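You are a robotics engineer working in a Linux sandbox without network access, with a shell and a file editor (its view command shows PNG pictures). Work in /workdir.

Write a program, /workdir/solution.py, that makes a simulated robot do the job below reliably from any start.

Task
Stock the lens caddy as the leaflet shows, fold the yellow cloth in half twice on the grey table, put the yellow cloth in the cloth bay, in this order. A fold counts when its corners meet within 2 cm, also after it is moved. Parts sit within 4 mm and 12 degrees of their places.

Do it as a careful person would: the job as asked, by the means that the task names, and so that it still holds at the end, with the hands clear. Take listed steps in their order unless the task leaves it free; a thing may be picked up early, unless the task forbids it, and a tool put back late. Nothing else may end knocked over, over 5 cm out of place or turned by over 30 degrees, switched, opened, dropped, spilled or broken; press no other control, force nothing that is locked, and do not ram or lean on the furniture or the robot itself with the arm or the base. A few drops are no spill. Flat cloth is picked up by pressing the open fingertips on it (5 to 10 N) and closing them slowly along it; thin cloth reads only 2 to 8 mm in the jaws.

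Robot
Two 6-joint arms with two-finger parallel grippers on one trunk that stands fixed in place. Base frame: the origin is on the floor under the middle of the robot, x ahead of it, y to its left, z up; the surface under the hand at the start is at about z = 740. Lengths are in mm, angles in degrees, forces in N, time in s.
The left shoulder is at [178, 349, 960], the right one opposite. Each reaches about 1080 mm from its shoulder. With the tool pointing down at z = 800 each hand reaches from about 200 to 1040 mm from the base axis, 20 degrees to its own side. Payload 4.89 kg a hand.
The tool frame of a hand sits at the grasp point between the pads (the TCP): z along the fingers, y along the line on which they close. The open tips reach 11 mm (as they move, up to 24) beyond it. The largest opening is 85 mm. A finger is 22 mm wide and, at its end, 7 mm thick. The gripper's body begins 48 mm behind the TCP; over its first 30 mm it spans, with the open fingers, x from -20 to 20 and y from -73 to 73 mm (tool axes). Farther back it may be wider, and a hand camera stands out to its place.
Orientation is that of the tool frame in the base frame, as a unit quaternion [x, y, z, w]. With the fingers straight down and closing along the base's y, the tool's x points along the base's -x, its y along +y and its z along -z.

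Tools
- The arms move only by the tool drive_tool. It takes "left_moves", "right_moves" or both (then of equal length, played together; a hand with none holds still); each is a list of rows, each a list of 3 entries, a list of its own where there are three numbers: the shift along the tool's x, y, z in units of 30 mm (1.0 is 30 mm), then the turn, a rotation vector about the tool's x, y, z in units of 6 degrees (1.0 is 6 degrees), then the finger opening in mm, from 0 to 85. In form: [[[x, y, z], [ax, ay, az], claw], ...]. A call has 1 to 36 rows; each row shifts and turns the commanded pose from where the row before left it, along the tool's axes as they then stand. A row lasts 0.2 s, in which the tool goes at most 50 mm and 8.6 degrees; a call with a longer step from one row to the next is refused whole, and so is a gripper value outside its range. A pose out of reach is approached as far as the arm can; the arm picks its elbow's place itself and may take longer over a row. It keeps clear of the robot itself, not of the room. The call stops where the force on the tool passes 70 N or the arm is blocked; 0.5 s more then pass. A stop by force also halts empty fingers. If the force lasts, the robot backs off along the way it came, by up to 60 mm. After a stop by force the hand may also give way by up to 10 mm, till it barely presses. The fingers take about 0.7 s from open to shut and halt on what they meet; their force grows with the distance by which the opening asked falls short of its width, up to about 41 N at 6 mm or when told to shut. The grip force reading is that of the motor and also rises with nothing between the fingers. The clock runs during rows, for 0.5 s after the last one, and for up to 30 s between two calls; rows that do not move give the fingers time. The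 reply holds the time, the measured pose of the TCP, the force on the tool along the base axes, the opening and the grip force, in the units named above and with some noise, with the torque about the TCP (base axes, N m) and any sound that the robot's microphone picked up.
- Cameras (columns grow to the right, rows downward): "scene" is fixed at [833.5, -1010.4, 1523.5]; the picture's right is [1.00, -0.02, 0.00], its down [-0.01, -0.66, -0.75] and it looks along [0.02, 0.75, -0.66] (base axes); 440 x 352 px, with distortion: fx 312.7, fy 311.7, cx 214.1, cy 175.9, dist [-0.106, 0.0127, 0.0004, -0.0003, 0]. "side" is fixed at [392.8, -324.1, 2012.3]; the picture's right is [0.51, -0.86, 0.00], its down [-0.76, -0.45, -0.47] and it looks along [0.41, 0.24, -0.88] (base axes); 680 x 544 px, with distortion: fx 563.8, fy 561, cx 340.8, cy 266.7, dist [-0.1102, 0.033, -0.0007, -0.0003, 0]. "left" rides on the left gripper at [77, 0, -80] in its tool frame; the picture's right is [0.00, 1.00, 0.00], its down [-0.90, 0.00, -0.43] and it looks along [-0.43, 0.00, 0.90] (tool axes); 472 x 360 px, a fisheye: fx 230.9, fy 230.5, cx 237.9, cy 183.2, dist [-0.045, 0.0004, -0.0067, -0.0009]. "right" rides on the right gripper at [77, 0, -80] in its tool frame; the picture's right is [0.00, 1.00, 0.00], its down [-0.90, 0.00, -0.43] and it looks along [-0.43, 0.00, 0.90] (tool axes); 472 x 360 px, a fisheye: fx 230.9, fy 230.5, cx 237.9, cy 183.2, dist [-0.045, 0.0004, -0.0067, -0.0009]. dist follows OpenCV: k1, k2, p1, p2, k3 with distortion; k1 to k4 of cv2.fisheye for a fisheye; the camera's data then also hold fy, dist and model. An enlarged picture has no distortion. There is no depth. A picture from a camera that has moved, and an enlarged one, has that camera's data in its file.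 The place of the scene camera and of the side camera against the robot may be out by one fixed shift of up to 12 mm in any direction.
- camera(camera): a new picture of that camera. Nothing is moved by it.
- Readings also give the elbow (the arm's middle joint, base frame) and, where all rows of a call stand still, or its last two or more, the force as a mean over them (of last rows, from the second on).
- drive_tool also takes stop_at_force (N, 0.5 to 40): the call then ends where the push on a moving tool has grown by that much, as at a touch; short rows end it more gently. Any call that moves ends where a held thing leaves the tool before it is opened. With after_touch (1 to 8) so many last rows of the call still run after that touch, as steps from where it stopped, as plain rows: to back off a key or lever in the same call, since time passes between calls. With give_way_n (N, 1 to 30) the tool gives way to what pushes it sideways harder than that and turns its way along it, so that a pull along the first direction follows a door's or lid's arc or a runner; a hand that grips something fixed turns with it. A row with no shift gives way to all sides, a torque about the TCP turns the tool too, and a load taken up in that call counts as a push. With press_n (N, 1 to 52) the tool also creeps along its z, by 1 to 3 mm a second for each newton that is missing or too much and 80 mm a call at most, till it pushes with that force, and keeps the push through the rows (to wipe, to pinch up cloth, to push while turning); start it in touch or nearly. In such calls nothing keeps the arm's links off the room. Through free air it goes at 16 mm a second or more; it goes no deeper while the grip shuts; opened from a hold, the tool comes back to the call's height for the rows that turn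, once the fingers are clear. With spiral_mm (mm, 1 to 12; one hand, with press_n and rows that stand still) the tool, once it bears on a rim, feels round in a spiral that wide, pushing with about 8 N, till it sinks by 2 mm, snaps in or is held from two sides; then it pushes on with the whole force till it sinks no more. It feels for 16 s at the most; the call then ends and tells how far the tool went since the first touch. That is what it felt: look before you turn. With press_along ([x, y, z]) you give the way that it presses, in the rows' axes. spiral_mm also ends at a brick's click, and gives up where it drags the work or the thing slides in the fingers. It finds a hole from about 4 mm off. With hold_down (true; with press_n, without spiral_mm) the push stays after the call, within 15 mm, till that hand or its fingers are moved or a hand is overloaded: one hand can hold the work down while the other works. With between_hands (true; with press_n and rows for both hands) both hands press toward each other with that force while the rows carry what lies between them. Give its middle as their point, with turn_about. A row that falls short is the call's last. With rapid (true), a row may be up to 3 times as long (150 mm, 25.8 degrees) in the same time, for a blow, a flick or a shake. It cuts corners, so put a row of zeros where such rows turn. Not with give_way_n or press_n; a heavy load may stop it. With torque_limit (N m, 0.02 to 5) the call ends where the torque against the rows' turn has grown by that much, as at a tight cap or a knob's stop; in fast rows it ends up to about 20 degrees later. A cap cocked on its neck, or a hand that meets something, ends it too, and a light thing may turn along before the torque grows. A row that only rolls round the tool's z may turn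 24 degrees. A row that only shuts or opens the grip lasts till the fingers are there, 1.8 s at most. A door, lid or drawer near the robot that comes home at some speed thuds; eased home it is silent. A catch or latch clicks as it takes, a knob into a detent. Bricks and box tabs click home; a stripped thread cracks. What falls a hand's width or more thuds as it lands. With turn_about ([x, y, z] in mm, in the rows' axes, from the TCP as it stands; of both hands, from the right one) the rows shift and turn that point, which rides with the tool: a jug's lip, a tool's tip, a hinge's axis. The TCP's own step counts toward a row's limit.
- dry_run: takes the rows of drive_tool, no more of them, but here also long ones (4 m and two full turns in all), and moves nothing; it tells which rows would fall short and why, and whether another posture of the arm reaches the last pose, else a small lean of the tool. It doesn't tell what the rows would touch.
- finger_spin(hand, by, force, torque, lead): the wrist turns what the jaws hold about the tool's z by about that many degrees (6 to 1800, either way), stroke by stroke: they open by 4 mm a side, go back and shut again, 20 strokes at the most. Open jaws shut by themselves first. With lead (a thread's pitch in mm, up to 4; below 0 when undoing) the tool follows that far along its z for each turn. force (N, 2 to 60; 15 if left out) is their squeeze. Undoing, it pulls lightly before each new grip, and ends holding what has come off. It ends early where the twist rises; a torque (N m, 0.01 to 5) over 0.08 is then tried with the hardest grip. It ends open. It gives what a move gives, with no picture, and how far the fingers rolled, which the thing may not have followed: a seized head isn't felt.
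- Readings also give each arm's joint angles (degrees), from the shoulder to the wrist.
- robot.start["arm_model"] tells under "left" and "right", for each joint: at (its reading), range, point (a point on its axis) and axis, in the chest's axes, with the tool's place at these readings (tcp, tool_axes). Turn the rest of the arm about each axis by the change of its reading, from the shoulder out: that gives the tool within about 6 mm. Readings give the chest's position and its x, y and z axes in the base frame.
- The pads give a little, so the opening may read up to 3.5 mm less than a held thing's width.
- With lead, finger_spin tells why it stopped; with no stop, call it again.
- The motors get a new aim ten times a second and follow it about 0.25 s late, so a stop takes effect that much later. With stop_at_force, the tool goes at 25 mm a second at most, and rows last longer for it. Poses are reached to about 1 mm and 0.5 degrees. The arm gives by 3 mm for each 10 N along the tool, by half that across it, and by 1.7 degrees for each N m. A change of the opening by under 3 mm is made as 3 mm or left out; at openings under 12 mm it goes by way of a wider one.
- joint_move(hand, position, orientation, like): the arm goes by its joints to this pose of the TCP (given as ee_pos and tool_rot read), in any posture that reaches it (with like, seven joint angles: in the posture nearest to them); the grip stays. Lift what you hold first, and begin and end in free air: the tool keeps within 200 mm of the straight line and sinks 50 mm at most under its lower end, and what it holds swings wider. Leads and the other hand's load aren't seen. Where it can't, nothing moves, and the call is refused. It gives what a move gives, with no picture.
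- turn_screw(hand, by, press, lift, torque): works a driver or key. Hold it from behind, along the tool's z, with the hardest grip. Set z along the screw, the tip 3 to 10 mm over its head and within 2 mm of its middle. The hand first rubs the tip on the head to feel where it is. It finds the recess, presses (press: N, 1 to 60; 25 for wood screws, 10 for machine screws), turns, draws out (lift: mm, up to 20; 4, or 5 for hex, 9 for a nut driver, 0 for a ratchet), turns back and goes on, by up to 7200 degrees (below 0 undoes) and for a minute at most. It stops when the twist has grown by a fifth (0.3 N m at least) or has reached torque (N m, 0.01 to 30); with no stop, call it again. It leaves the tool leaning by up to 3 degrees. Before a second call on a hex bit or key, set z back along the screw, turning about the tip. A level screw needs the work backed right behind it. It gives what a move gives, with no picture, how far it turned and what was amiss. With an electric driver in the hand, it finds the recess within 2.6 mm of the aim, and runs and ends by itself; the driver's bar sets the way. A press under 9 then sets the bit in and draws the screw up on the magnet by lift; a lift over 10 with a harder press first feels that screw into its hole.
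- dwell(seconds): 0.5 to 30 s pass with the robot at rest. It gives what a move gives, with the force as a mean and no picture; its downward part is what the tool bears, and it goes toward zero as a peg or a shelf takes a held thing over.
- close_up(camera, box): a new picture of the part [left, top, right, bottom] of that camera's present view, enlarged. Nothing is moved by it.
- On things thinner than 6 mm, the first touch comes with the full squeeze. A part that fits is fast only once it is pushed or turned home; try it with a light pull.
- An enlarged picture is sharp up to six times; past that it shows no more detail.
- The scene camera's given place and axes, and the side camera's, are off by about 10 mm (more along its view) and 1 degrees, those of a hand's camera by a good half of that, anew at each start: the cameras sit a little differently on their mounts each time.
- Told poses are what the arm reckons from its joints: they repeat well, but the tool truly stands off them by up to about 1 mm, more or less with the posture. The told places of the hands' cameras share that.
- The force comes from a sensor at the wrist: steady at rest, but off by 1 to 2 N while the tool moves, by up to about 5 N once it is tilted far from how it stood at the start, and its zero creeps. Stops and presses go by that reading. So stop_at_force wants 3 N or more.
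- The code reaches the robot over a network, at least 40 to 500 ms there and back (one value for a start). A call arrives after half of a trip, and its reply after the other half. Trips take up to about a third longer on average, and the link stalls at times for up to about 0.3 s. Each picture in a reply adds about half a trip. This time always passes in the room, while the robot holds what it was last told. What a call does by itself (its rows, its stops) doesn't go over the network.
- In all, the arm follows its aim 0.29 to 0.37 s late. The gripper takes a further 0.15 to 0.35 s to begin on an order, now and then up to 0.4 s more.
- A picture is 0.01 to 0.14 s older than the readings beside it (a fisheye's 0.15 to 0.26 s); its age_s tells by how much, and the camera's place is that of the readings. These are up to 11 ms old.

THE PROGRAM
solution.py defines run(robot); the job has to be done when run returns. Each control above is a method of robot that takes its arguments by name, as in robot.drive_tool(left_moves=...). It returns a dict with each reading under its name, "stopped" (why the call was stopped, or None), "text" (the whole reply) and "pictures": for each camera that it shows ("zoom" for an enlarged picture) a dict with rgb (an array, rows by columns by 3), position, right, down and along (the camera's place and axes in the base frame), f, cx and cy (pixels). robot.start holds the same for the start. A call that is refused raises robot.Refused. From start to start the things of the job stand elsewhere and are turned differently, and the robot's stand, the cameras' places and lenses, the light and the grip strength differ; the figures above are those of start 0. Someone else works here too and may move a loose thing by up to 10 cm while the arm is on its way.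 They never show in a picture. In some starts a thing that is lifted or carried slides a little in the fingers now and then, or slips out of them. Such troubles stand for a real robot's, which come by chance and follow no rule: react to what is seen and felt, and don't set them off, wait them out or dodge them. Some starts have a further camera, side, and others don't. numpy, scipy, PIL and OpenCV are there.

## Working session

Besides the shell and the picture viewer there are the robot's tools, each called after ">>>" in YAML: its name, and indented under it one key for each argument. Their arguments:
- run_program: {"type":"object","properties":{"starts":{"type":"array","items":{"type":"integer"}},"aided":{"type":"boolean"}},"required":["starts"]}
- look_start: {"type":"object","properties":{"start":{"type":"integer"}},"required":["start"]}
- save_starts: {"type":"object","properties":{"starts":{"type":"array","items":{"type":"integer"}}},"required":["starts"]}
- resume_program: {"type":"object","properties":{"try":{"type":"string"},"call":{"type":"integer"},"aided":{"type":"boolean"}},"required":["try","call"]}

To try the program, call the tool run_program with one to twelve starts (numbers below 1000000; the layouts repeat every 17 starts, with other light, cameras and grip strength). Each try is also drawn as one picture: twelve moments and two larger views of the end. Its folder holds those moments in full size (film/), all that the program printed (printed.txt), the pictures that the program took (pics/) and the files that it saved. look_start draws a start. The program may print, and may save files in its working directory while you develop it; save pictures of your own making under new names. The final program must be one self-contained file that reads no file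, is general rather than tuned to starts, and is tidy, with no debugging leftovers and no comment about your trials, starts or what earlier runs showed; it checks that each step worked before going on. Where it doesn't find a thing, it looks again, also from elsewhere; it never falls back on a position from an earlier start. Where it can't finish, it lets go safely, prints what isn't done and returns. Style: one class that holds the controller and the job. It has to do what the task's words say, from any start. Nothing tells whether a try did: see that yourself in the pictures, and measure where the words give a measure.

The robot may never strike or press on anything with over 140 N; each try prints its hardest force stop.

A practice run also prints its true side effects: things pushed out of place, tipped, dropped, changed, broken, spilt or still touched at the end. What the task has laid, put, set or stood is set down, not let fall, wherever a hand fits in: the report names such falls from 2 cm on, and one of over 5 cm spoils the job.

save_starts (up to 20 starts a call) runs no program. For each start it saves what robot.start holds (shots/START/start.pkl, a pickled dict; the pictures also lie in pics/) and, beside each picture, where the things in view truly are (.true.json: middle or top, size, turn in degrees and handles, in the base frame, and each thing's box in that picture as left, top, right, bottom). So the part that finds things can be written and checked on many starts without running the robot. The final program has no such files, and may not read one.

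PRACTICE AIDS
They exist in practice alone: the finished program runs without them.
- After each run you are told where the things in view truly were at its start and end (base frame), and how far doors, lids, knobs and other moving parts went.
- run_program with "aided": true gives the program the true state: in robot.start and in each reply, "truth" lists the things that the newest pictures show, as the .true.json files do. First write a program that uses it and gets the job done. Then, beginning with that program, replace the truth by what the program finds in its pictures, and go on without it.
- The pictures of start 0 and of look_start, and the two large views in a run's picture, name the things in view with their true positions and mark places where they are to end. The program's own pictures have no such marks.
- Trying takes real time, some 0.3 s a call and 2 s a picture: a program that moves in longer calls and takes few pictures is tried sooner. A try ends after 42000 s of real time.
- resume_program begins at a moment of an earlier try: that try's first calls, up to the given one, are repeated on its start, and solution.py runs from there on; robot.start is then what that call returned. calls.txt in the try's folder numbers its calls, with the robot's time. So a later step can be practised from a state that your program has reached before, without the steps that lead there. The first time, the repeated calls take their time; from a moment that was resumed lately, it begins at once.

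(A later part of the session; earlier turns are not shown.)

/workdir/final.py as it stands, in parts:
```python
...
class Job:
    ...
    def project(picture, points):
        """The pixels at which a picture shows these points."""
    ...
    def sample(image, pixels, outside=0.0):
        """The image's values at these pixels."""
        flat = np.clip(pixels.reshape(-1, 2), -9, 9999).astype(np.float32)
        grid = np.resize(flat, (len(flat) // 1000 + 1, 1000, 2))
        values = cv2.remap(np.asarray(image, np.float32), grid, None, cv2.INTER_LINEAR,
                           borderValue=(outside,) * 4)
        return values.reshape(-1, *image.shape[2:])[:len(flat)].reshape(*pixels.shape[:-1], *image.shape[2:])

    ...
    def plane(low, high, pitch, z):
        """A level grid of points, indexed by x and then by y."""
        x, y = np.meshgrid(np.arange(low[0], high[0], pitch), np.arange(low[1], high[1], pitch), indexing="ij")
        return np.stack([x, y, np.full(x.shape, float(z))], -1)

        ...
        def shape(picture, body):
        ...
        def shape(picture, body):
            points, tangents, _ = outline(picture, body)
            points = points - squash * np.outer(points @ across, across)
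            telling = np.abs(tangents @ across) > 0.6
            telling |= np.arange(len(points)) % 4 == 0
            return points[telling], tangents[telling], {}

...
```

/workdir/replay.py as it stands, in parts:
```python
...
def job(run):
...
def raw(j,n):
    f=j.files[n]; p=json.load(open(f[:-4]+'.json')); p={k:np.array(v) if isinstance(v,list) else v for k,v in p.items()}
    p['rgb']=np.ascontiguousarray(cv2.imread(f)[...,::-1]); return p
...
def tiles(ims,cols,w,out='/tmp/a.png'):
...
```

```bash
cd /workdir && python3 t91.py; cat src/72_edge.py
```

```text
046_start60 1 [0,-1,1]       [-5,0,3]       [-3,2,12]     
046_start63 1 [-1,5,2]       [3,1,2]        [3,1,13]      
046_start64 1 [-2,16,2]      [1,-2,1]       [1,0,3]       
046_start65 1 [-2,11,1]      [0,-6,0]       [1,-3,4]      
046_start70 -1 [-3,5,1]       [2,-3,0]       [1,-2,3]      
046_start71 -1 [4,-8,1]       [7,-5,9]       [5,-4,12]     
047_start72 -1 [-2,12,1]      [5,-2,0]       [2,0,2]       
047_start74 -1 [-3,2,1]       [-1,0,2]       [0,0,3]       
047_start75 -1 [-3,2,2]       [0,-1,2]       [-1,-1,4]     
047_start78 -1 [-7,8,0]       [6,1,6]        [1,-1,7]      
047_start79 -1 [-3,-1,1]      [-5,9,1]       [-2,-1,2]     
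047_start80 -1 [-6,10,3]      [-1,1,1]       [-3,2,4]      
047_start81 -1 [0,4,1]        [1,-2,1]       [1,3,8]       
047_start82 1 [1,1,1]        [1,-1,2]       [3,8,4]       
048_start85 -1 [1,3,6]        [9,-2,4]       [4,2,5]       
048_start86 -1 [-4,3,1]       [2,8,4]        [1,1,5]       
048_start88 -1 [-4,7,2]       [1,2,1]        [0,6,13]      
048_start89 1 [-1,1,6]       [0,1,7]        [1,1,14]      
048_start90 -1 [-2,-1,0]      [4,1,5]        [4,-2,8]      
048_start91 -1 [-6,8,0]       [4,-4,7]       [5,-2,8]      
048_start92 -1 [-1,6,2]       [2,-1,2]       [-3,6,12]     
048_start93 1 [6,-1,1]       [3,1,4]        [-5,-1,4]     
048_start94 1 [-1,0,2]       [-4,3,3]       [-4,2,5]      
048_start95 -1 [-15,5,1]      [-13,2,1]      [-21,9,5]     
[[ 0.   0.   0. ]
 [-2.2  4.   1.6]
 [ 0.9  0.   2.8]
 [-0.4  1.1  5.5]] [[0.  0.  0. ]
 [3.9 5.1 1.5]
 [4.4 3.4 2.3]
 [5.1 3.3 2.2]]
-4 0 11.6 [14. 15. 15. 17. 18. 27.]
-4 2 11.6 [14. 14. 15. 15. 16. 28.]
-4 3 11.8 [14. 14. 15. 16. 16. 28.]
-4 4 12.2 [13. 15. 16. 16. 16. 29.]
-4 6 13.0 [15. 16. 16. 16. 18. 30.]
-3 0 11.4 [14. 15. 16. 17. 18. 26.]
-3 2 11.4 [14. 14. 14. 15. 16. 27.]
-3 3 11.6 [13. 14. 14. 15. 16. 27.]
-3 4 12.0 [13. 14. 15. 15. 16. 28.]
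-3 6 12.8 [15. 16. 16. 16. 17. 29.]
-2 0 11.3 [14. 15. 16. 17. 18. 25.]
-2 2 11.3 [13. 13. 15. 15. 16. 26.]
-2 3 11.5 [14. 14. 14. 14. 16. 26.]
-2 4 11.8 [13. 14. 14. 15. 16. 27.]
-2 6 12.7 [15. 15. 15. 16. 17. 28.]
-1 0 11.2 [15. 15. 17. 17. 18. 24.]
-1 2 11.3 [13. 14. 15. 15. 16. 25.]
-1 3 11.5 [13. 14. 14. 15. 16. 26.]
-1 4 11.8 [13. 14. 14. 14. 16. 26.]
-1 6 12.6 [15. 15. 15. 16. 16. 27.]
0 0 11.3 [16. 16. 17. 17. 18. 23.]
0 2 11.4 [14. 15. 15. 16. 16. 24.]
0 3 11.5 [13. 14. 15. 15. 16. 25.]
0 4 11.8 [13. 14. 15. 15. 16. 25.]
0 6 12.6 [15. 15. 15. 16. 16. 26.]
oracle 9.2 [11. 11. 12. 12. 16. 16.]
    # ---------------------------------------- taking the cloth at the table's edge

    def find_edge(self):
        """Measures where exactly the table's front edge runs."""
        points = np.linspace(-220, 220, 80)[:, None] * AROUND[1]
        outline = points, np.tile(AROUND[1], (len(points), 1)), {}
        shifts = np.arange(-16.0, 17.0)[:, None] * AROUND[0]
        self.park("left")
        self.opening["right"] = 85.0
        for lane in (-150, -300, 0):
            place = np.array([self.table[0][0], lane, TABLE_Z])
            pose = self.viewpoint("right", place + [90, 0, 0], 280, 0)
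            if pose is not None and not self.travel("right", pose, rest=3):
                picture = self.look("right")
                scores = self.sweep(picture, lambda *_: outline, (place, Rotation.identity()), shifts, 1.0)
                body = place + shifts[scores.argmax()], Rotation.identity()
                body, quality = self.align(picture, lambda *_: outline, body, [2, 0, 0, 0, 0, 0])
                self.note("edge", body[0], self.table[0], quality, scores.max(), picture=picture, shape=lambda *_: outline, body=body)
                if quality > 0.5:
                    self.table[0][0] = body[0][0]
                    return
        raise self.Unfinished("the table's edge was not made out")

    def slide(self, cloth, place, along, moves):
        """Presses one hand's open fingertips on the cloth, on both sides of a place, and slides it.

        moves are the places to which that one goes, each with the angle by which the cloth has then been turned.
        Tells whether the hand got there.
        """
        plans = []
        for hand, twist in product(HANDS, (90, -90)):
            yaw = self.wrap(self.heading(along) + twist, self.bearing(hand, place))
            for options in zip(*(self.pinch_options(to, yaw + angle, STRADDLE) for to, angle in [(place, 0), *moves])):
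                twisted = abs(yaw + moves[-1][1] / 2 - self.bearing(hand, place))
                plans.append((options[0][0] + 3 * (hand == "left") + twisted / 60, hand, [pose for _, pose in options]))
        for cost, hand, way in sorted(plans, key=lambda plan: plan[0]):
            if all(any(self.allowed(hand, [(cost, pose)], (0, HOVER))) for pose in self.passed(way)):
                break
        else:
            return False
        self.note("slide", hand, cost, *way)
        self.opening[hand] = STRADDLE
        if (not self.assemble({hand: self.raised(way[0], HOVER)})
                or self.go(hand, self.raised(way[0], 45), step=25.0, rest=2) or not self.unshifted(hand, cloth)):
            return False
        self.go(hand, self.raised(way[0], 20), step=15.0)
        self.go(hand, self.raised(way[0], 2), step=5.0, stop_at_force=3)
        self.drive({hand: self.still(hand, 4)}, press_n=9)
        self.cl("pressed")
        sunk = self.pose(hand)[2] - way[0][2]
        stopped = self.go(hand, *(self.raised(pose, sunk) for pose in way[1:]), step=8.0, rest=2, press_n=9)
        self.cl("slid")
        self.note("slid", self.pose(hand) - way[-1], self.now[hand + "_force"])
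        self.go(hand, self.raised(self.pose(hand), 8), step=2.5)
        self.go(hand, self.raised(self.pose(hand), HOVER), step=25.0)
        return not stopped

    def draw_in(self, cloth, side):
        """Slides the cloth that hangs over the table's edge back onto it; returns the place near which it then lies."""
        place = cloth["middle"]
        end = place + [self.table[0][0] + 24 - cloth["outline"][:, 0].min(), 0, 0]
        return end if self.slide(cloth, place, side[0] - side[1], [(end, 0)]) else place

    def best_lane(self, cloth, side, shape):
        """The y at which a side of the cloth can best be taken at the table's edge.

        shape is the cloth's outline as it will lie, from the middle of that side.
        """
        width = CLOTH / (2 if self.folds else 1)
        length, plan = (CLOTH, lambda lane: self.plan_fold(lane, width)) if self.folds < 2 else (width, self.plan_stow)
        shape = np.vstack([shape, self.footprint((TAB, width / 2 + 15), (length, width / 2 + 15))])
        shape[:, 0] = self.table[0][0] + np.maximum(shape[:, 0] - TAB, 40)
        costs = {lane: abs(lane - cloth["middle"][1]) / 12 + 2 * max(0, 20 - self.leeway(shape + [0, lane, 0]).min())
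                 for lane in range(-300, 41, 20)}
        best = np.inf, side[:, 1].mean()
        for lane in sorted(costs, key=costs.get):
            if costs[lane] < best[0] and (self.folds < 2 or best[0] == np.inf):
                best = min(best, (costs[lane] + plan(lane)[0], lane))
        return best[1]

    def offer(self, cloth, side):
        """Slides the cloth till a side stands out over the table's edge, where the hands can best take it.

        Returns the place near which it then lies.
        """
        angle = -self.heading(self.inward(cloth, side))
        # Pushed from its middle, a creased cloth can buckle; the next time it is drawn from nearer that side.
        share = 0.5 * (not self.folds and self.tries > 2 and abs(angle) < 15)
        place = cloth["middle"] + np.r_[share * (side.mean(0) - cloth["middle"][:2]), 0]
        outline = np.insert(cloth["outline"][::12] - place[:2], 2, 0, axis=1)
        back = self.turn(angle).apply(np.r_[place[:2] - side.mean(0), 0])
        lane = self.best_lane(cloth, side, back + self.turn(angle).apply(outline))
        end = np.array([self.table[0][0] - TAB - (self.folds == 2), lane, TABLE_Z]) + back
        moves = [(end, angle)]
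        if abs(angle) > 15:
            swept = np.vstack([self.turn(part).apply(outline) for part in np.linspace(0, angle, 8)])
            spots = self.plane(self.table[0], self.table[1], 10.0, TABLE_Z).reshape(-1, 3)
            costs = (np.linalg.norm(spots - place, axis=1) + np.linalg.norm(spots - end, axis=1)) / 12
            spots, costs = spots[costs < costs.min() + 40], costs[costs < costs.min() + 40]
            spot = spots[np.argmin(costs + 2 * np.maximum(0, 8 - self.leeway(spots[:, None] + swept).min(1)))]
            moves = [(spot, 0), (spot, angle), *moves]
        short, long = self.rectangle(cloth)
        along = long if np.linalg.norm(long) > 1.4 * np.linalg.norm(short) else side[0] - side[1]
        if not self.slide(cloth, place, along, moves):
            return cloth["middle"]
        self.open_heading += angle
        return end + cloth["middle"] - place

    def face_pose(self, hand, flat, place, heading=0.0, swing=0.0, tilt=0.0, opening=0.0):
        """The pose that has the lower fingertip at a place.

        flat is the tool's rotation as it clamps a cloth that lies straight ahead. From there it is tilted
        about the line on which it closes, swung further over, and turned to a heading.
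        """
        across = flat.inv().apply(AROUND[1])
        tip = np.array([0, -np.sign(flat.apply(AROUND[1])[0]) * opening / 2, self.tip_length(opening)])
        tip += 11 * abs(across[2]) * self.unit(UP - across[2] * across)
        tilted = flat * Rotation.from_euler("y", tilt, degrees=True)
        rotation = Rotation.from_euler("ZY", [heading, -swing], degrees=True) * tilted
        return self.pose_of(hand, place - rotation.apply(tip), rotation)

    def clamp_options(self, hand, y, sides):
        """Costs and poses at which a hand clamps the cloth at the table's edge, its camera on one of these sides."""
        options, place = [], np.array([self.table[0][0] - GAP, y, TABLE_Z + 10])
        for side, lean, tilt in product(sides, (42, 38, 34), range(-30, 31, 10)):
            flat = Rotation.from_euler("YX", [-lean, tilt], degrees=True) * self.attitude([0, 0, 0, -90 * side, 0, 0])
            if self.fits(hand, self.face_pose(hand, flat, place - [35, 0, 45], opening=85.0)):
                cost = (42 - lean) ** 2 / 4 + abs(tilt) / 3 + tilt ** 2 / 100
                options.append((cost, self.face_pose(hand, flat, place)))
        return options

    def face_stance(self, flats, middle, heading, swing, span, give=24):
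        """The cost and the poses of holding the clamped cloth in this way; the hands may give by some degrees."""
        options = {}
        for hand, flat in flats.items():
            place = middle + self.turn(heading).apply([0, SIDE[hand] * span / 2, 0])
            options[hand] = [(abs(more) / 3 + abs(tilt), self.face_pose(hand, flat, place, heading, swing + more, tilt))
                             for more, tilt in product(range(-give, give + 1, 6), repeat=2)]
        return self.easiest(options)

    def route(self, flats, stations, span):
        """The costs and the poses of holding the clamped cloth on its way from the first station through the others."""
        return [self.face_stance(flats, at[:3], *at[3:], span) for at in self.stages(stations)]

    def carry(self, *stations, **options):
        """Takes the clamped cloth through stations of middle, heading and swing; tells whether it got there."""
        ways = [poses for _, poses in self.route(self.clamped, (self.station, *stations), self.span)]
        if None in ways:
            self.note("NO FACE STANCE", stations)
            return False
        self.station = stations[-1]
        stopped = self.move({hand: [way[hand] for way in ways] for hand in self.clamped}, **options)
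        return not stopped and self.holds_cloth()

    def stations(self, way, origin, heading=0.0):
        """The stations of a way that is given as steps ahead and up, and swings, from a place and along a heading."""
        return [(origin + self.turn(heading).apply([ahead, 0, up]), heading, swing) for ahead, up, swing in way]

    def work_jaws(self, openings):
        """Takes the clamping jaws through these openings while their lower fingertips stay at their places."""
        rows = {}
        for hand, flat in self.clamped.items():
            lower = -np.sign(flat.apply(AROUND[1])[0])
            tips = np.array([[0, lower * opening / 2, self.tip_length(opening)]
                             for opening in [self.opening[hand], *openings]])
            rows[hand] = [[(-step / 30).tolist(), [0, 0, 0], float(opening)]
                          for step, opening in zip(np.diff(tips, axis=0), openings)]
            self.opening[hand] = float(openings[-1])
        self.drive(rows)

    def at_edge(self, flats, lanes, *steps):
        """The open hands' ways, each at its y, through steps ahead of the table's edge and up from it."""
        edge = np.array([self.table[0][0], 0, TABLE_Z])
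        return {hand: [self.face_pose(hand, flat, edge + [ahead, lanes[hand], up], opening=85.0) for ahead, up in steps]
                for hand, flat in flats.items()}

    def approach(self, flats, lanes):
        """Brings the open hands before the cloth at the table's edge; tells whether they got there."""
        self.opening.update({hand: 85.0 for hand in flats})
        return (self.assemble({hand: way[0] for hand, way in self.at_edge(flats, lanes, (-35, 70)).items()})
                and not self.move(self.at_edge(flats, lanes, (-35, 10)), step=25.0, rest=2))

    def clamp(self, flats, lanes):
        """Shuts the jaws across the cloth where it stands out over the table's edge.

        The lower finger comes up from below. Tells whether they hold it.
        """
        if (self.move(self.at_edge(flats, lanes, (-35, -UNDER), (-12, -UNDER)), step=12.0)
                or self.move(self.at_edge(flats, lanes, (-GAP, -UNDER)), step=4.0, rest=1, stop_at_force=6)
                or self.move(self.at_edge(flats, lanes, (-GAP, GAP)), step=5.0, rest=1, stop_at_force=6)):
            self.move(self.at_edge(flats, lanes, (-35, -UNDER), (-35, 70)), step=15.0)
            return False
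        self.dev_peek("risen")
        self.clamped = flats
        self.station = np.array([self.table[0][0] - GAP, np.mean(list(lanes.values())), TABLE_Z + GAP]), 0.0, 0.0
        self.span = np.ptp(list(lanes.values()))
        self.work_jaws(np.r_[np.arange(77, 20, -8), 15, 9, np.zeros(7)])
        self.dev_peek("shut")
        self.note("clamped", self.folds, *[x for hand in flats for x in (hand, self.width(hand), self.now[hand + "_grip_force"], self.now[hand + "_force"])])
        if not self.holds_cloth():
            self.unclamp(32)
        return bool(self.clamped)

    def unclamp(self, back):
        """Opens the clamping jaws and draws the lower fingers from under the cloth, this far back and then up."""
        self.work_jaws([0, 8, 14, 20, 20, 20])
        self.dev_peek("opened")
        hands, self.clamped = list(self.clamped), {}
        way = self.turn(self.station[1]).apply([-back, 0, 0])
        self.move({hand: [self.pose(hand) + np.r_[way + (36 - back) * UP, 0, 0, 0]] for hand in hands}, step=4.0)
        self.dev_peek("drawn")
        self.move({hand: [self.raised(self.pose(hand), HOVER)] for hand in hands}, step=20.0)
```

```bash
cd /workdir && cat > t96.py <<'E'
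from replay import *
import sys
j=job('049_start98')
def load(f):
    d=pickle.load(open(f,'rb')); ps=d['p'] if isinstance(d['p'],list) else [d['p']]
    for p in ps:
        rgb=p['rgb'].astype(np.float32); p['open']=np.ones(rgb.shape[:2],np.float32)
        s=rgb.reshape(-1,3); g=s[(np.ptp(s,axis=1)<0.2*s.max(1))&(s@[1,-1.84,1]>0)&(s.max(1)<250)]
        g=np.median(g[g.sum(1)>0.6*np.percentile(g.sum(1),90)],0) if len(g)>500 else np.full(3,150.)
        p['tone']=cv2.GaussianBlur(rgb,(0,0),0.7)/g.astype(np.float32); p['hsv']=cv2.cvtColor(p['tone'],cv2.COLOR_RGB2HSV)
    return d,ps
def twofold():
    out=[]
    for d in sorted(glob.glob('runs/04[678]_start*')):
        for f in sorted(glob.glob(d+'/k*_cloth.pkl')):
            t=pickle.load(open(f,'rb'))['t']
            if t:
                q=np.array(t['own_corners'],float); m=np.linalg.norm(q[:,None]-q,axis=-1).max()
                if m<45: out.append((f,m,q))
    return out
if __name__=='__main__':
    L=twofold(); pickle.dump(L,open('twofold.pkl','wb'))
    for f,m,q in L: print(f,round(m),(q-q[q[:,2].argmin()]).round().astype(int).tolist(), q[:,2].min())
E
python3 t96.py
```

```text
runs/046_start60/k129_cloth.pkl 13 [[-5, 0, 3], [0, -1, 1], [0, 0, 0], [-3, 2, 12]] 741.0
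runs/046_start60/k130_cloth.pkl 14 [[-5, 0, 3], [0, -1, 2], [0, 0, 0], [-4, 1, 13]] 736.0
runs/046_start60/k144_cloth.pkl 17 [[-2, 4, 2], [0, 0, 0], [1, -1, 0], [1, 1, 17]] 745.0
runs/046_start63/k134_cloth.pkl 13 [[3, 1, 2], [3, 1, 13], [0, 0, 0], [-1, 5, 2]] 741.0
runs/046_start63/k135_cloth.pkl 18 [[0, 1, 6], [-1, 1, 18], [0, 0, 0], [-3, 6, 4]] 732.0
runs/046_start63/k145_cloth.pkl 15 [[3, 0, 5], [13, -2, 8], [0, 0, 0], [2, 5, 4]] 775.0
runs/046_start64/k137_cloth.pkl 18 [[1, -2, 1], [1, 0, 3], [0, 0, 0], [-2, 16, 2]] 741.0
runs/046_start64/k138_cloth.pkl 18 [[-2, -2, 7], [-2, -1, 11], [0, 0, 0], [-4, 16, 6]] 731.0
runs/046_start64/k152_cloth.pkl 17 [[1, 1, 1], [0, 2, 5], [0, 0, 0], [-15, -3, 3]] 745.0
runs/046_start65/k166_cloth.pkl 17 [[0, 0, 0], [1, 3, 4], [0, 6, 0], [-2, 17, 1]] 741.0
runs/046_start65/k167_cloth.pkl 18 [[-2, -7, 5], [-1, -4, 10], [0, 0, 0], [-2, 11, 5]] 734.0
runs/046_start65/k181_cloth.pkl 17 [[-8, 1, 1], [-7, -2, 5], [0, 0, 0], [9, -1, 1]] 745.0
runs/046_start70/k134_cloth.pkl 9 [[-3, -5, 1], [0, 0, 0], [1, 2, 3], [2, 3, 0]] 741.0
runs/046_start70/k135_cloth.pkl 10 [[-5, -6, 4], [0, 0, 0], [-3, 2, 9], [-1, 2, 4]] 731.0
runs/046_start71/k137_cloth.pkl 14 [[7, 5, 9], [0, 0, 0], [4, 8, 1], [5, 4, 12]] 742.0
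runs/046_start71/k138_cloth.pkl 19 [[-1, -2, 15], [-5, -8, 3], [0, 0, 0], [-2, -3, 19]] 731.0
runs/046_start71/k152_cloth.pkl 16 [[3, 0, 7], [-7, -8, 2], [0, 0, 0], [4, 0, 11]] 746.0
runs/047_start72/k134_cloth.pkl 16 [[0, 0, 0], [2, 0, 2], [5, 2, 0], [-2, -12, 1]] 741.0
runs/047_start72/k135_cloth.pkl 15 [[0, 0, 0], [-1, 1, 9], [2, 3, 5], [0, -12, 2]] 730.0
runs/047_start72/k143_cloth.pkl 14 [[0, 0, 0], [-2, -1, 6], [-1, 0, 1], [-14, 1, 1]] 745.0
runs/047_start74/k128_cloth.pkl 4 [[-3, -2, 1], [-1, 0, 2], [0, 0, 3], [0, 0, 0]] 741.0
runs/047_start74/k129_cloth.pkl 5 [[0, 0, 0], [1, 3, 1], [3, 2, 3], [2, 2, 0]] 736.0
runs/047_start74/k138_cloth.pkl 3 [[-1, -2, 1], [0, 0, 1], [0, 1, 2], [0, 0, 0]] 745.0
runs/047_start75/k183_cloth.pkl 4 [[-1, 1, 4], [0, 1, 2], [-3, -2, 2], [0, 0, 0]] 741.0
runs/047_start75/k184_cloth.pkl 13 [[-6, 1, 11], [-4, 1, 7], [-8, -4, 5], [0, 0, 0]] 729.0
runs/047_start78/k115_cloth.pkl 16 [[0, 0, 0], [7, 8, 0], [8, 9, 7], [13, 7, 6]] 741.0
runs/047_start78/k116_cloth.pkl 18 [[0, 0, 0], [6, 10, 2], [3, 11, 11], [8, 10, 12]] 728.0
runs/047_start78/k124_cloth.pkl 17 [[0, 0, 0], [-8, 7, 0], [-13, 8, 6], [-11, 12, 3]] 745.0
runs/047_start79/k131_cloth.pkl 10 [[-2, 1, 2], [0, 0, 0], [-3, 1, 1], [-5, -9, 1]] 742.0
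runs/047_start79/k132_cloth.pkl 12 [[-1, 2, 7], [3, 1, 1], [0, 0, 0], [-3, -9, 3]] 733.0
runs/047_start79/k140_cloth.pkl 13 [[0, 2, 1], [0, 0, 0], [-4, 0, 0], [-7, -9, 2]] 746.0
runs/047_start80/k165_cloth.pkl 12 [[-6, -10, 3], [0, 0, 0], [-3, -2, 4], [-1, -1, 1]] 741.0
runs/047_start80/k166_cloth.pkl 14 [[-9, -9, 5], [0, 0, 0], [-6, -1, 9], [-4, 0, 6]] 731.0
runs/047_start80/k174_cloth.pkl 11 [[0, -11, 3], [0, 0, 0], [-2, 0, 4], [-1, -1, 1]] 745.0
runs/047_start81/k143_cloth.pkl 9 [[0, -4, 1], [0, 0, 0], [1, -3, 8], [1, 2, 1]] 741.0
runs/047_start81/k144_cloth.pkl 15 [[-1, -4, 2], [0, 0, 0], [-6, -2, 14], [-4, 2, 4]] 727.0
runs/047_start81/k152_cloth.pkl 10 [[-3, 1, 1], [0, 0, 0], [-3, -3, 9], [1, 0, 5]] 744.0
runs/047_start82/k112_cloth.pkl 9 [[1, -1, 2], [3, 8, 4], [0, 0, 0], [1, 1, 1]] 741.0
runs/047_start82/k113_cloth.pkl 12 [[-1, -1, 6], [0, 7, 10], [0, 0, 0], [-2, 1, 5]] 731.0
runs/047_start82/k121_cloth.pkl 7 [[-2, -1, 2], [3, -5, 4], [0, 0, 0], [1, 0, 2]] 745.0
runs/048_start85/k118_cloth.pkl 10 [[1, -3, 6], [0, 0, 0], [9, 2, 4], [4, -2, 5]] 746.0
runs/048_start85/k119_cloth.pkl 12 [[-3, -2, 6], [0, 0, 0], [7, 2, 9], [1, -1, 7]] 734.0
runs/048_start85/k127_cloth.pkl 7 [[-1, 1, 2], [0, 0, 0], [-2, 6, 3], [-1, 2, 3]] 747.0
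runs/048_start86/k119_cloth.pkl 9 [[-4, -3, 1], [0, 0, 0], [1, -1, 5], [2, -8, 4]] 741.0
runs/048_start86/k120_cloth.pkl 11 [[-6, -2, 4], [0, 0, 0], [-2, -1, 9], [-1, -8, 7]] 733.0
runs/048_start86/k128_cloth.pkl 9 [[0, -6, 1], [0, 0, 0], [-2, 2, 5], [5, -2, 3]] 745.0
runs/048_start88/k121_cloth.pkl 14 [[-4, -7, 2], [0, 0, 0], [0, -6, 13], [1, -2, 1]] 741.0
runs/048_start88/k122_cloth.pkl 19 [[-7, -7, 5], [0, 0, 0], [-6, -4, 18], [-1, -2, 5]] 728.0
runs/048_start88/k130_cloth.pkl 13 [[-3, -7, 1], [0, 0, 0], [2, -2, 12], [1, -1, 1]] 745.0
runs/048_start89/k115_cloth.pkl 14 [[0, 0, 0], [-1, 1, 6], [0, 1, 7], [1, 1, 14]] 741.0
runs/048_start89/k116_cloth.pkl 20 [[0, 0, 0], [-7, 1, 10], [-6, 0, 10], [-7, 0, 19]] 726.0
runs/048_start89/k124_cloth.pkl 8 [[0, 0, 0], [-3, -4, 2], [-2, -4, 3], [-2, -2, 7]] 745.0
runs/048_start90/k158_cloth.pkl 10 [[4, 2, 8], [0, 0, 0], [-2, 1, 0], [4, -1, 5]] 741.0
runs/048_start90/k159_cloth.pkl 14 [[2, 2, 13], [0, 0, 0], [-3, 1, 0], [1, -1, 11]] 734.0
runs/048_start91/k128_cloth.pkl 17 [[0, 0, 0], [-6, -8, 0], [4, 4, 7], [5, 2, 8]] 741.0
runs/048_start91/k129_cloth.pkl 19 [[0, 0, 0], [-8, -9, 5], [-3, 4, 18], [-1, 2, 19]] 725.0
runs/048_start91/k139_cloth.pkl 19 [[0, 0, 0], [-6, -10, 0], [3, 6, 6], [5, 4, 7]] 745.0
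runs/048_start92/k118_cloth.pkl 14 [[0, 0, 0], [-3, -6, 12], [2, 1, 2], [-1, -6, 2]] 741.0
runs/048_start92/k119_cloth.pkl 16 [[0, 0, 0], [-7, -5, 14], [-2, 3, 6], [-5, -7, 5]] 729.0
runs/048_start92/k127_cloth.pkl 9 [[0, 0, 0], [-1, 0, 7], [-4, 0, 0], [5, -2, 2]] 745.0
runs/048_start93/k143_cloth.pkl 11 [[-5, -1, 4], [3, 1, 4], [0, 0, 0], [6, -1, 1]] 742.0
runs/048_start93/k144_cloth.pkl 11 [[-6, -1, 5], [1, 0, 7], [0, 0, 0], [5, -1, 5]] 736.0
runs/048_start93/k152_cloth.pkl 11 [[-2, -5, 4], [2, 5, 3], [0, 0, 0], [4, 2, 1]] 747.0
runs/048_start94/k143_cloth.pkl 7 [[-4, 3, 3], [-4, 2, 5], [0, 0, 0], [-1, 0, 2]] 741.0
runs/048_start94/k144_cloth.pkl 8 [[-5, 2, 4], [-5, 3, 6], [0, 0, 0], [-3, 1, 4]] 736.0
runs/048_start94/k152_cloth.pkl 7 [[-1, 6, 3], [-1, 4, 4], [0, 0, 0], [-1, 4, 2]] 745.0
runs/048_start95/k123_cloth.pkl 23 [[-21, -9, 5], [-13, -2, 1], [-15, -5, 1], [0, 0, 0]] 741.0
runs/048_start95/k124_cloth.pkl 23 [[-9, -6, 6], [0, 0, 0], [-3, -2, 0], [12, 2, 1]] 740.0
runs/048_start95/k132_cloth.pkl 20 [[5, -18, 7], [2, -14, 1], [5, -15, 1], [0, 0, 0]] 745.0
```

```bash
cd /workdir && cat > t97.py <<'E'
from t96 import *
L=pickle.load(open('twofold.pkl','rb'))
sel=[x for x in L if 739.5<x[2][:,2].min()<743]
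ims=[]
for f,m,q in sel[:24]:
    d,ps=load(f); p=ps[0]; c=q.mean(0)
    g=j.plane(c[:2]-35,c[:2]+35,0.25,743)
    im=j.sample(p['rgb'],j.project(p,g)).clip(0,255).astype(np.uint8)
    im=np.ascontiguousarray(im)
    for k,x in enumerate(q[np.argsort(q[:,2])]):
        e=p['eye']; y=e+(x-e)*(743-e[2])/(x[2]-e[2]); u=(y[:2]-g[0,0,:2])*4
        cv2.circle(im,(int(u[1]),int(u[0])),3,[(255,0,0),(255,0,255),(0,160,0),(0,0,255)][k],1)
    cv2.putText(im,f[5:16]+' %d'%m,(3,14),0,0.5,(0,0,0)); ims.append(im)
print(ps[0]['rgb'].shape)
tiles(ims,6,300)
E
python3 t97.py
```

```text
(472, 472, 3)
```

View /tmp/a.png

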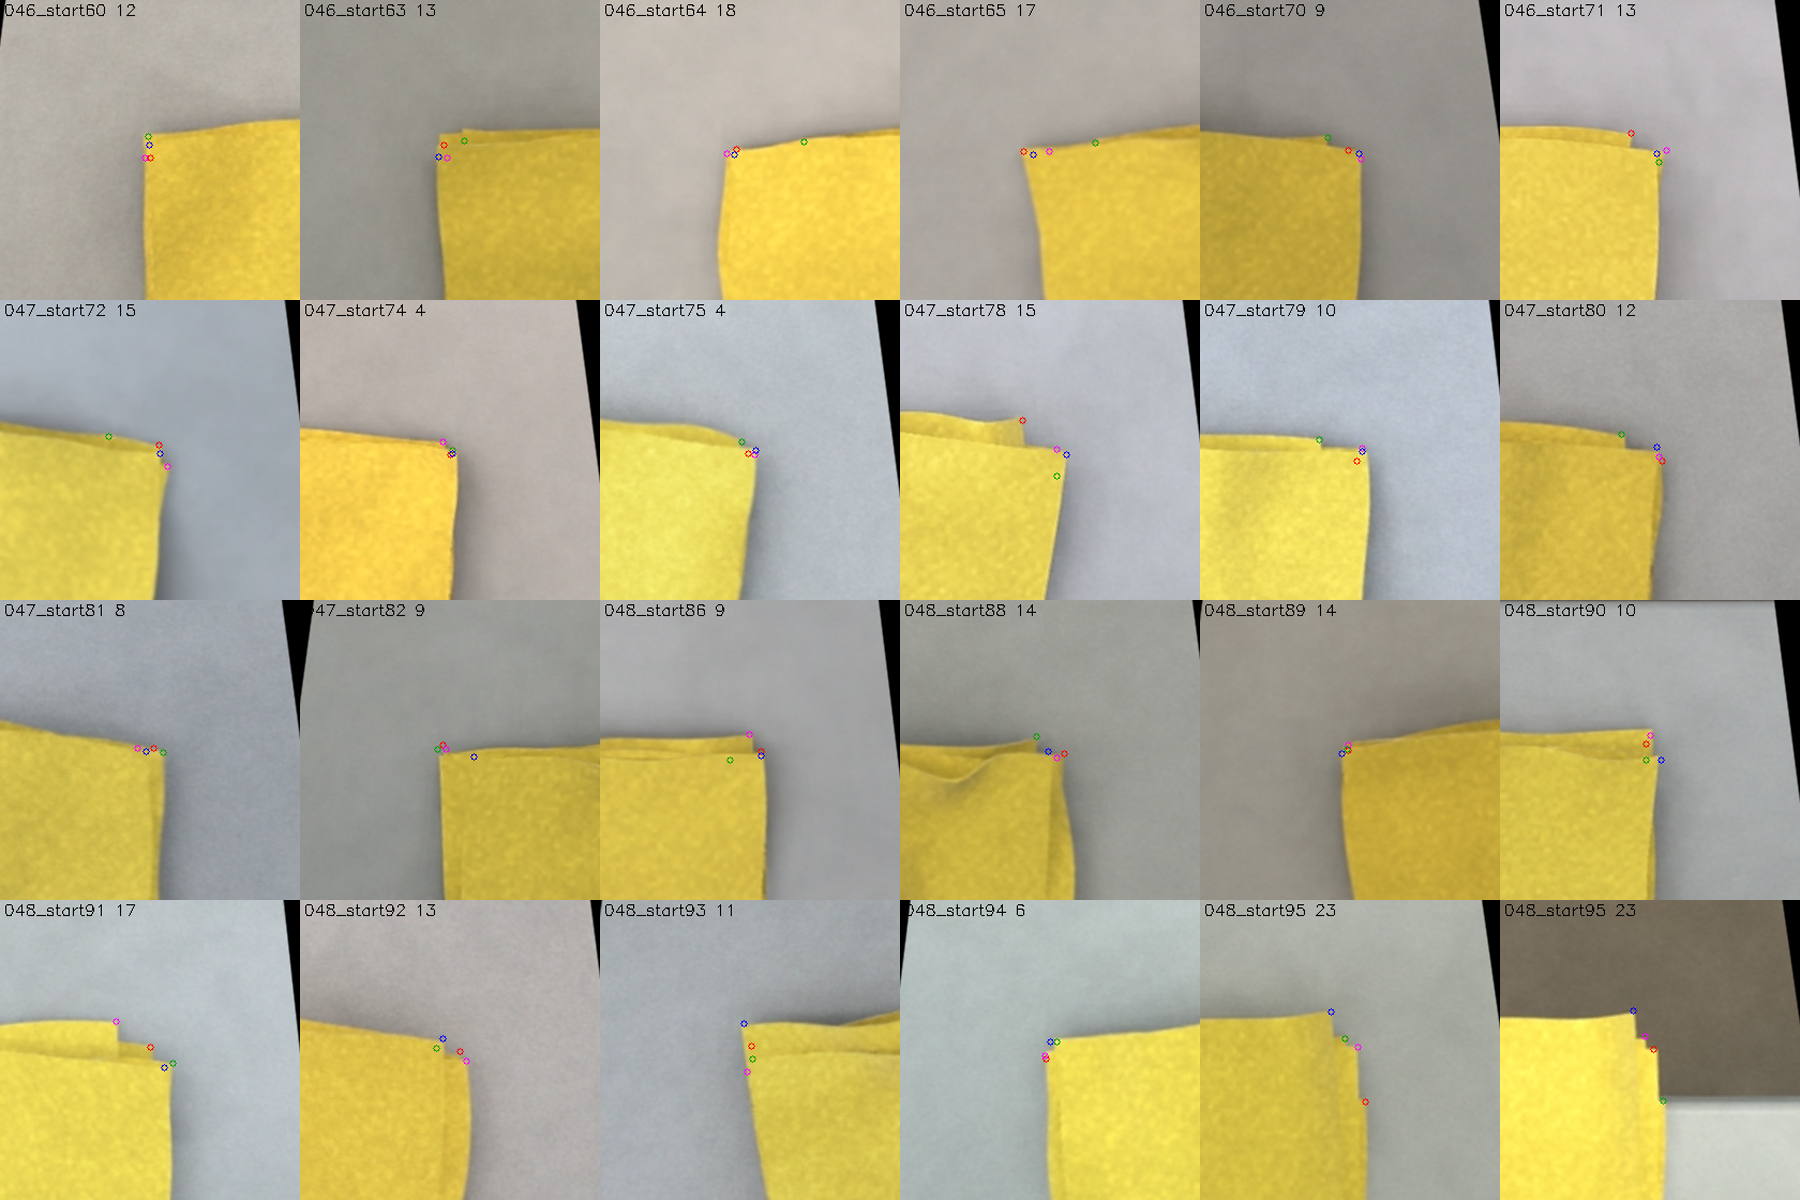

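```bash
cd /workdir && cat > t98.py <<'E'
from replay import *
ims=[]
for S,nums in ((96,(541,557,581)),(101,(490,506,532)),(103,(475,491,516))):
    j=job('049_start%d'%S)
    for n in nums:
        print(S,n,j.files[n][-14:]); ims.append(raw(j,n)['rgb'])
tiles(ims,3,600)
E
python3 t98.py; sed -n 1,147p src/70_spread.py
```

```text
96 541 s/541_zoom.png
96 557 s/557_zoom.png
96 581 s/581_zoom.png
101 490 s/490_zoom.png
101 506 s/506_zoom.png
101 532 s/532_zoom.png
103 475 s/475_zoom.png
103 491 s/491_zoom.png
103 516 s/516_zoom.png
    # ------------------------------------------------------- spreading the cloth

    @staticmethod
    def footprint(*corners):
        """Points all over a shape that is symmetric about the x axis, from the corners of one half."""
        return np.array([[x, share * y, 0] for first, second in zip(corners, corners[1:])
                         for x, y in np.linspace(first, second, 6) for share in np.linspace(-1, 1, 7)])

    def corner_holds(self, cloth, pairs):
        """Places by which the crumpled cloth could be taken up, one each or else two, and how much they promise."""
        corners = self.vertices(cloth)
        for corner in corners:
            corner["used"] = any(np.linalg.norm(place[:2] - corner["place"]) < 60 for place in self.released)
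        holds = [(0.12 + 0.3 * corner["trust"] - abs(corner["angle"] - 70) / 600 - 0.3 * corner["used"],
                  [corner["place"]]) for corner in corners]
        ends = [(corner, dict(place=end, trust=0.0, clean=0.0, used=False))
                for corner in corners for end in corner["ends"]]
        for one, other in [*combinations(corners, 2), *ends] if pairs else ():
            span = np.linalg.norm(one["place"] - other["place"])
            straight = np.abs(self.mapped(cloth, "depth", np.linspace(one["place"], other["place"], 20))).max() < 16
            value = 0.2 * (one["trust"] + other["trust"]) + 0.15 * (one["clean"] + other["clean"])
            value += 0.25 * min(1.0, span / (CLOTH - 15)) - 0.6 * (one["used"] and other["used"])
            if span < 1.14 * CLOTH:
                value += 0.3 * one["trust"] * other["trust"] + 0.12 * straight
            if span > 135:
                holds.append((value, [one["place"], other["place"]]))
        self.note("corners", *[(c["place"].astype(int).tolist(), int(c["angle"]), round(float(c["clean"]), 1), round(float(c["trust"]), 1), self.dev_trust(c)) for c in corners])
        return holds

    def edge_holds(self, cloth):
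        """The sides of a roughly square cloth as holds. The near one can't be drawn in over the table's edge."""
        return [(2 - 0.15 * min(3.0, self.flaw(cloth, side)) - 0.9 * (rank == 0), list(side))
                for rank, side in enumerate(self.sides(cloth))]

    def plan_hold(self, cloth, places):
        """The cost of pinching these places, the poses, and the heading behind which the cloth trails."""
        middle = np.mean(places, 0)
        way = self.unit(middle - cloth["middle"][:2] + [12, 0])
        if len(places) == 1:
            choices = [{"right": places[0]}, {"left": places[0]}]
        else:
            line = self.unit(places[0] - places[1])
            way = way - (way @ line) * line
            choices = [dict(zip(HANDS, order)) for order in (places, places[::-1])
                       if (order[0] - order[1]) @ [0, 1] > -0.3 * np.linalg.norm(order[0] - order[1])]
        plans = []
        for choice in choices:
            options = {hand: self.corner_options(hand, cloth, place, 0.15 * self.unit(middle - place) - way)
                       for hand, place in choice.items()}
            cost, poses = self.easiest(options, (0, HOVER), ARM_GAP + PINCH / 2)
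            if len(choice) > 1:
                cost += abs(self.wrap(self.heading(choice["left"] - choice["right"]) - 100)) / 4
                cost += 40 * (self.wrap(self.heading(choice["left"] - choice["right"]) - self.heading(way)) < 0)
            plans.append((cost + 30 * ("right" not in choice), poses, self.heading(way)))
        return min(plans, key=lambda plan: plan[0])

    def off_line(self, heading, wanted):
        """How far the line from the right hand to the left would be from a wanted one, at this heading."""
        return abs(heading + self.wrap(90 * self.pinched["left"]["side"] + self.facing, 90) - self.facing - wanted)

    def lay_spread(self):
        """Lays the cloth that hangs between both hands, over the table's edge if they face that way."""
        span = self.hold()[1]
        if self.pinched["left"]["side"] > 0:
            return self.lay_over_edge(np.interp(span, [200, 280], [235, 200]), span / 2 + 35, WORKPLACE)
        return self.lay(CLOTH, span / 2 + 25, lambda heading: self.off_line(heading, 90) / 1.5)

    def shake_out(self, cloth):
        """Takes the cloth up by its best corners and lays it out anew; returns the place near which it then lies."""
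        # Small, and no larger than before two hands last laid it: it is doubled up and has to hang from one corner.
        doubled = cloth["area"] < min(0.45, self.last_area + 0.04) or self.folds == 2
        holds = self.corner_holds(cloth, not doubled) + (self.edge_holds(cloth) if cloth["area"] > 0.75 else [])
        holds = [(value + self.chance.normal(0, 0.04), places) for value, places in holds]
        self.folds = self.tries = 0
        best, poses = -np.inf, None
        for value, places in sorted(holds, key=lambda hold: -hold[0]):
            if value > best + 0.02:
                cost, *plan = self.plan_hold(cloth, places)
                self.note("hold", value, cost, *[place.round() for place in places])
                if value - cost / 400 > best:
                    best, (poses, heading), anchor = value - cost / 400, plan, np.mean(places, 0)
        if poses is None:
            raise self.Unfinished("the cloth lies out of reach")
        laid = False
        if self.pinch(cloth, poses, heading, PINCH, anchor if len(poses) > 1 else None):
            middle, span = self.hold()
            self.cl("taken")
            over = np.r_[(middle[:2] + cloth["middle"][:2]) / 2, TABLE_Z + 1.2 * CLOTH]
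            if len(poses) == 1:
                laid = (self.bring((over, heading, 0), step=30.0)
                        and self.lay(1.3 * CLOTH, 20, lambda heading: abs(self.wrap(heading + 90)) / 3))
            else:
                square = min(heading + np.arange(-180, 181, 5), key=lambda heading: self.off_line(heading, 90))
                laid = (self.bring((over - 100 * UP, heading, span), (over, square, span), step=30.0, rest=3)
                        and self.stretch(1.36 * CLOTH) and self.dev_hang() and self.lay_spread())
        if not self.pinched:
            return cloth["middle"]
        self.note("laid", laid, *[self.width(hand) for hand in self.pinched])
        if laid:
            self.released, self.missed = [self.tips(hand) for hand in self.pinched], []
            self.last_area = cloth["area"] if len(poses) > 1 else 0.0
        return self.unpinch(True) - self.turn(self.facing).apply([120 * laid, 0, 0])

    @staticmethod
    def rectangle(cloth):
        """The sides, as vectors, of the least rectangle round the cloth; the short one first."""
        corners = cv2.boxPoints(cv2.minAreaRect(cloth["outline"].astype(np.float32))).astype(float)
        return sorted(np.diff(corners[:3], axis=0), key=np.linalg.norm)

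    def sides(self, cloth):
        """The sides between the cloth's four outermost points, the nearest first; each has its left end first."""
        short, long = (self.unit(way) for way in self.rectangle(cloth))
        reach = cloth["outline"] @ np.array([short - long, short + long, long - short, -long - short]).T
        corners = np.array([cloth["outline"][far > far.max() - 1.5].mean(0) for far in reach.T])
        sides = [side[np.argsort(-side[:, 1])] for side in np.stack([corners, np.roll(corners, 1, 0)], 1)]
        return sorted(sides, key=lambda side: side[:, 0].mean())

    def inward(self, cloth, side):
        """The way that leads from a side straight into the cloth."""
        way = self.unit(side[0] - side[1])[::-1] * [1, -1]
        return way * np.sign(way @ (cloth["middle"][:2] - side[0]))

    @staticmethod
    def bluntness(points, corner, ways):
        """By how much the points near a corner fall short of the square one that they span along two outward ways."""
        reach = points[np.linalg.norm(points - corner, axis=1) < 45] @ np.transpose(ways)
        return reach.max(0).sum() - reach.sum(1).max()

    def flaw(self, cloth, side):
        """How unlike a flat edge of the cloth, with both corners out, a side is. Up to 1 it will do."""
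        line, inward = np.linspace(*side, 41), self.inward(cloth, side)
        band = line[3:-3, None] + np.arange(7, 25, 2)[:, None] * inward
        raised = self.mapped(cloth, "height", band) - np.percentile(cloth["height"][cloth["depth"] > 10], 20)
        flaws = (abs(np.linalg.norm(side[0] - side[1]) - 0.985 * CLOTH) / 11,
                 max(self.bluntness(cloth["outline"], end, [-inward, self.unit(end - line[20])]) for end in side) / 14,
                 np.percentile(raised, 80) / 5.5,
                 np.abs(self.mapped(cloth, "depth", line)).max() / 14,
                 np.percentile(self.mapped(cloth, "rough", band), 95) / 0.025)
        self.dev_side(side, flaws)
        return max(flaws)

    def curl(self, cloth, side):
        """How high the folded cloth stands at that end of a side where its own corners lie."""
        corner = side[np.argmax(side @ self.turn(self.open_heading).apply(AROUND[0])[:2])]
        near = np.linalg.norm(cloth["grid"][..., :2] - corner, axis=-1) < 18
        return np.median(cloth["height"][near & (cloth["depth"] > 0)])
```

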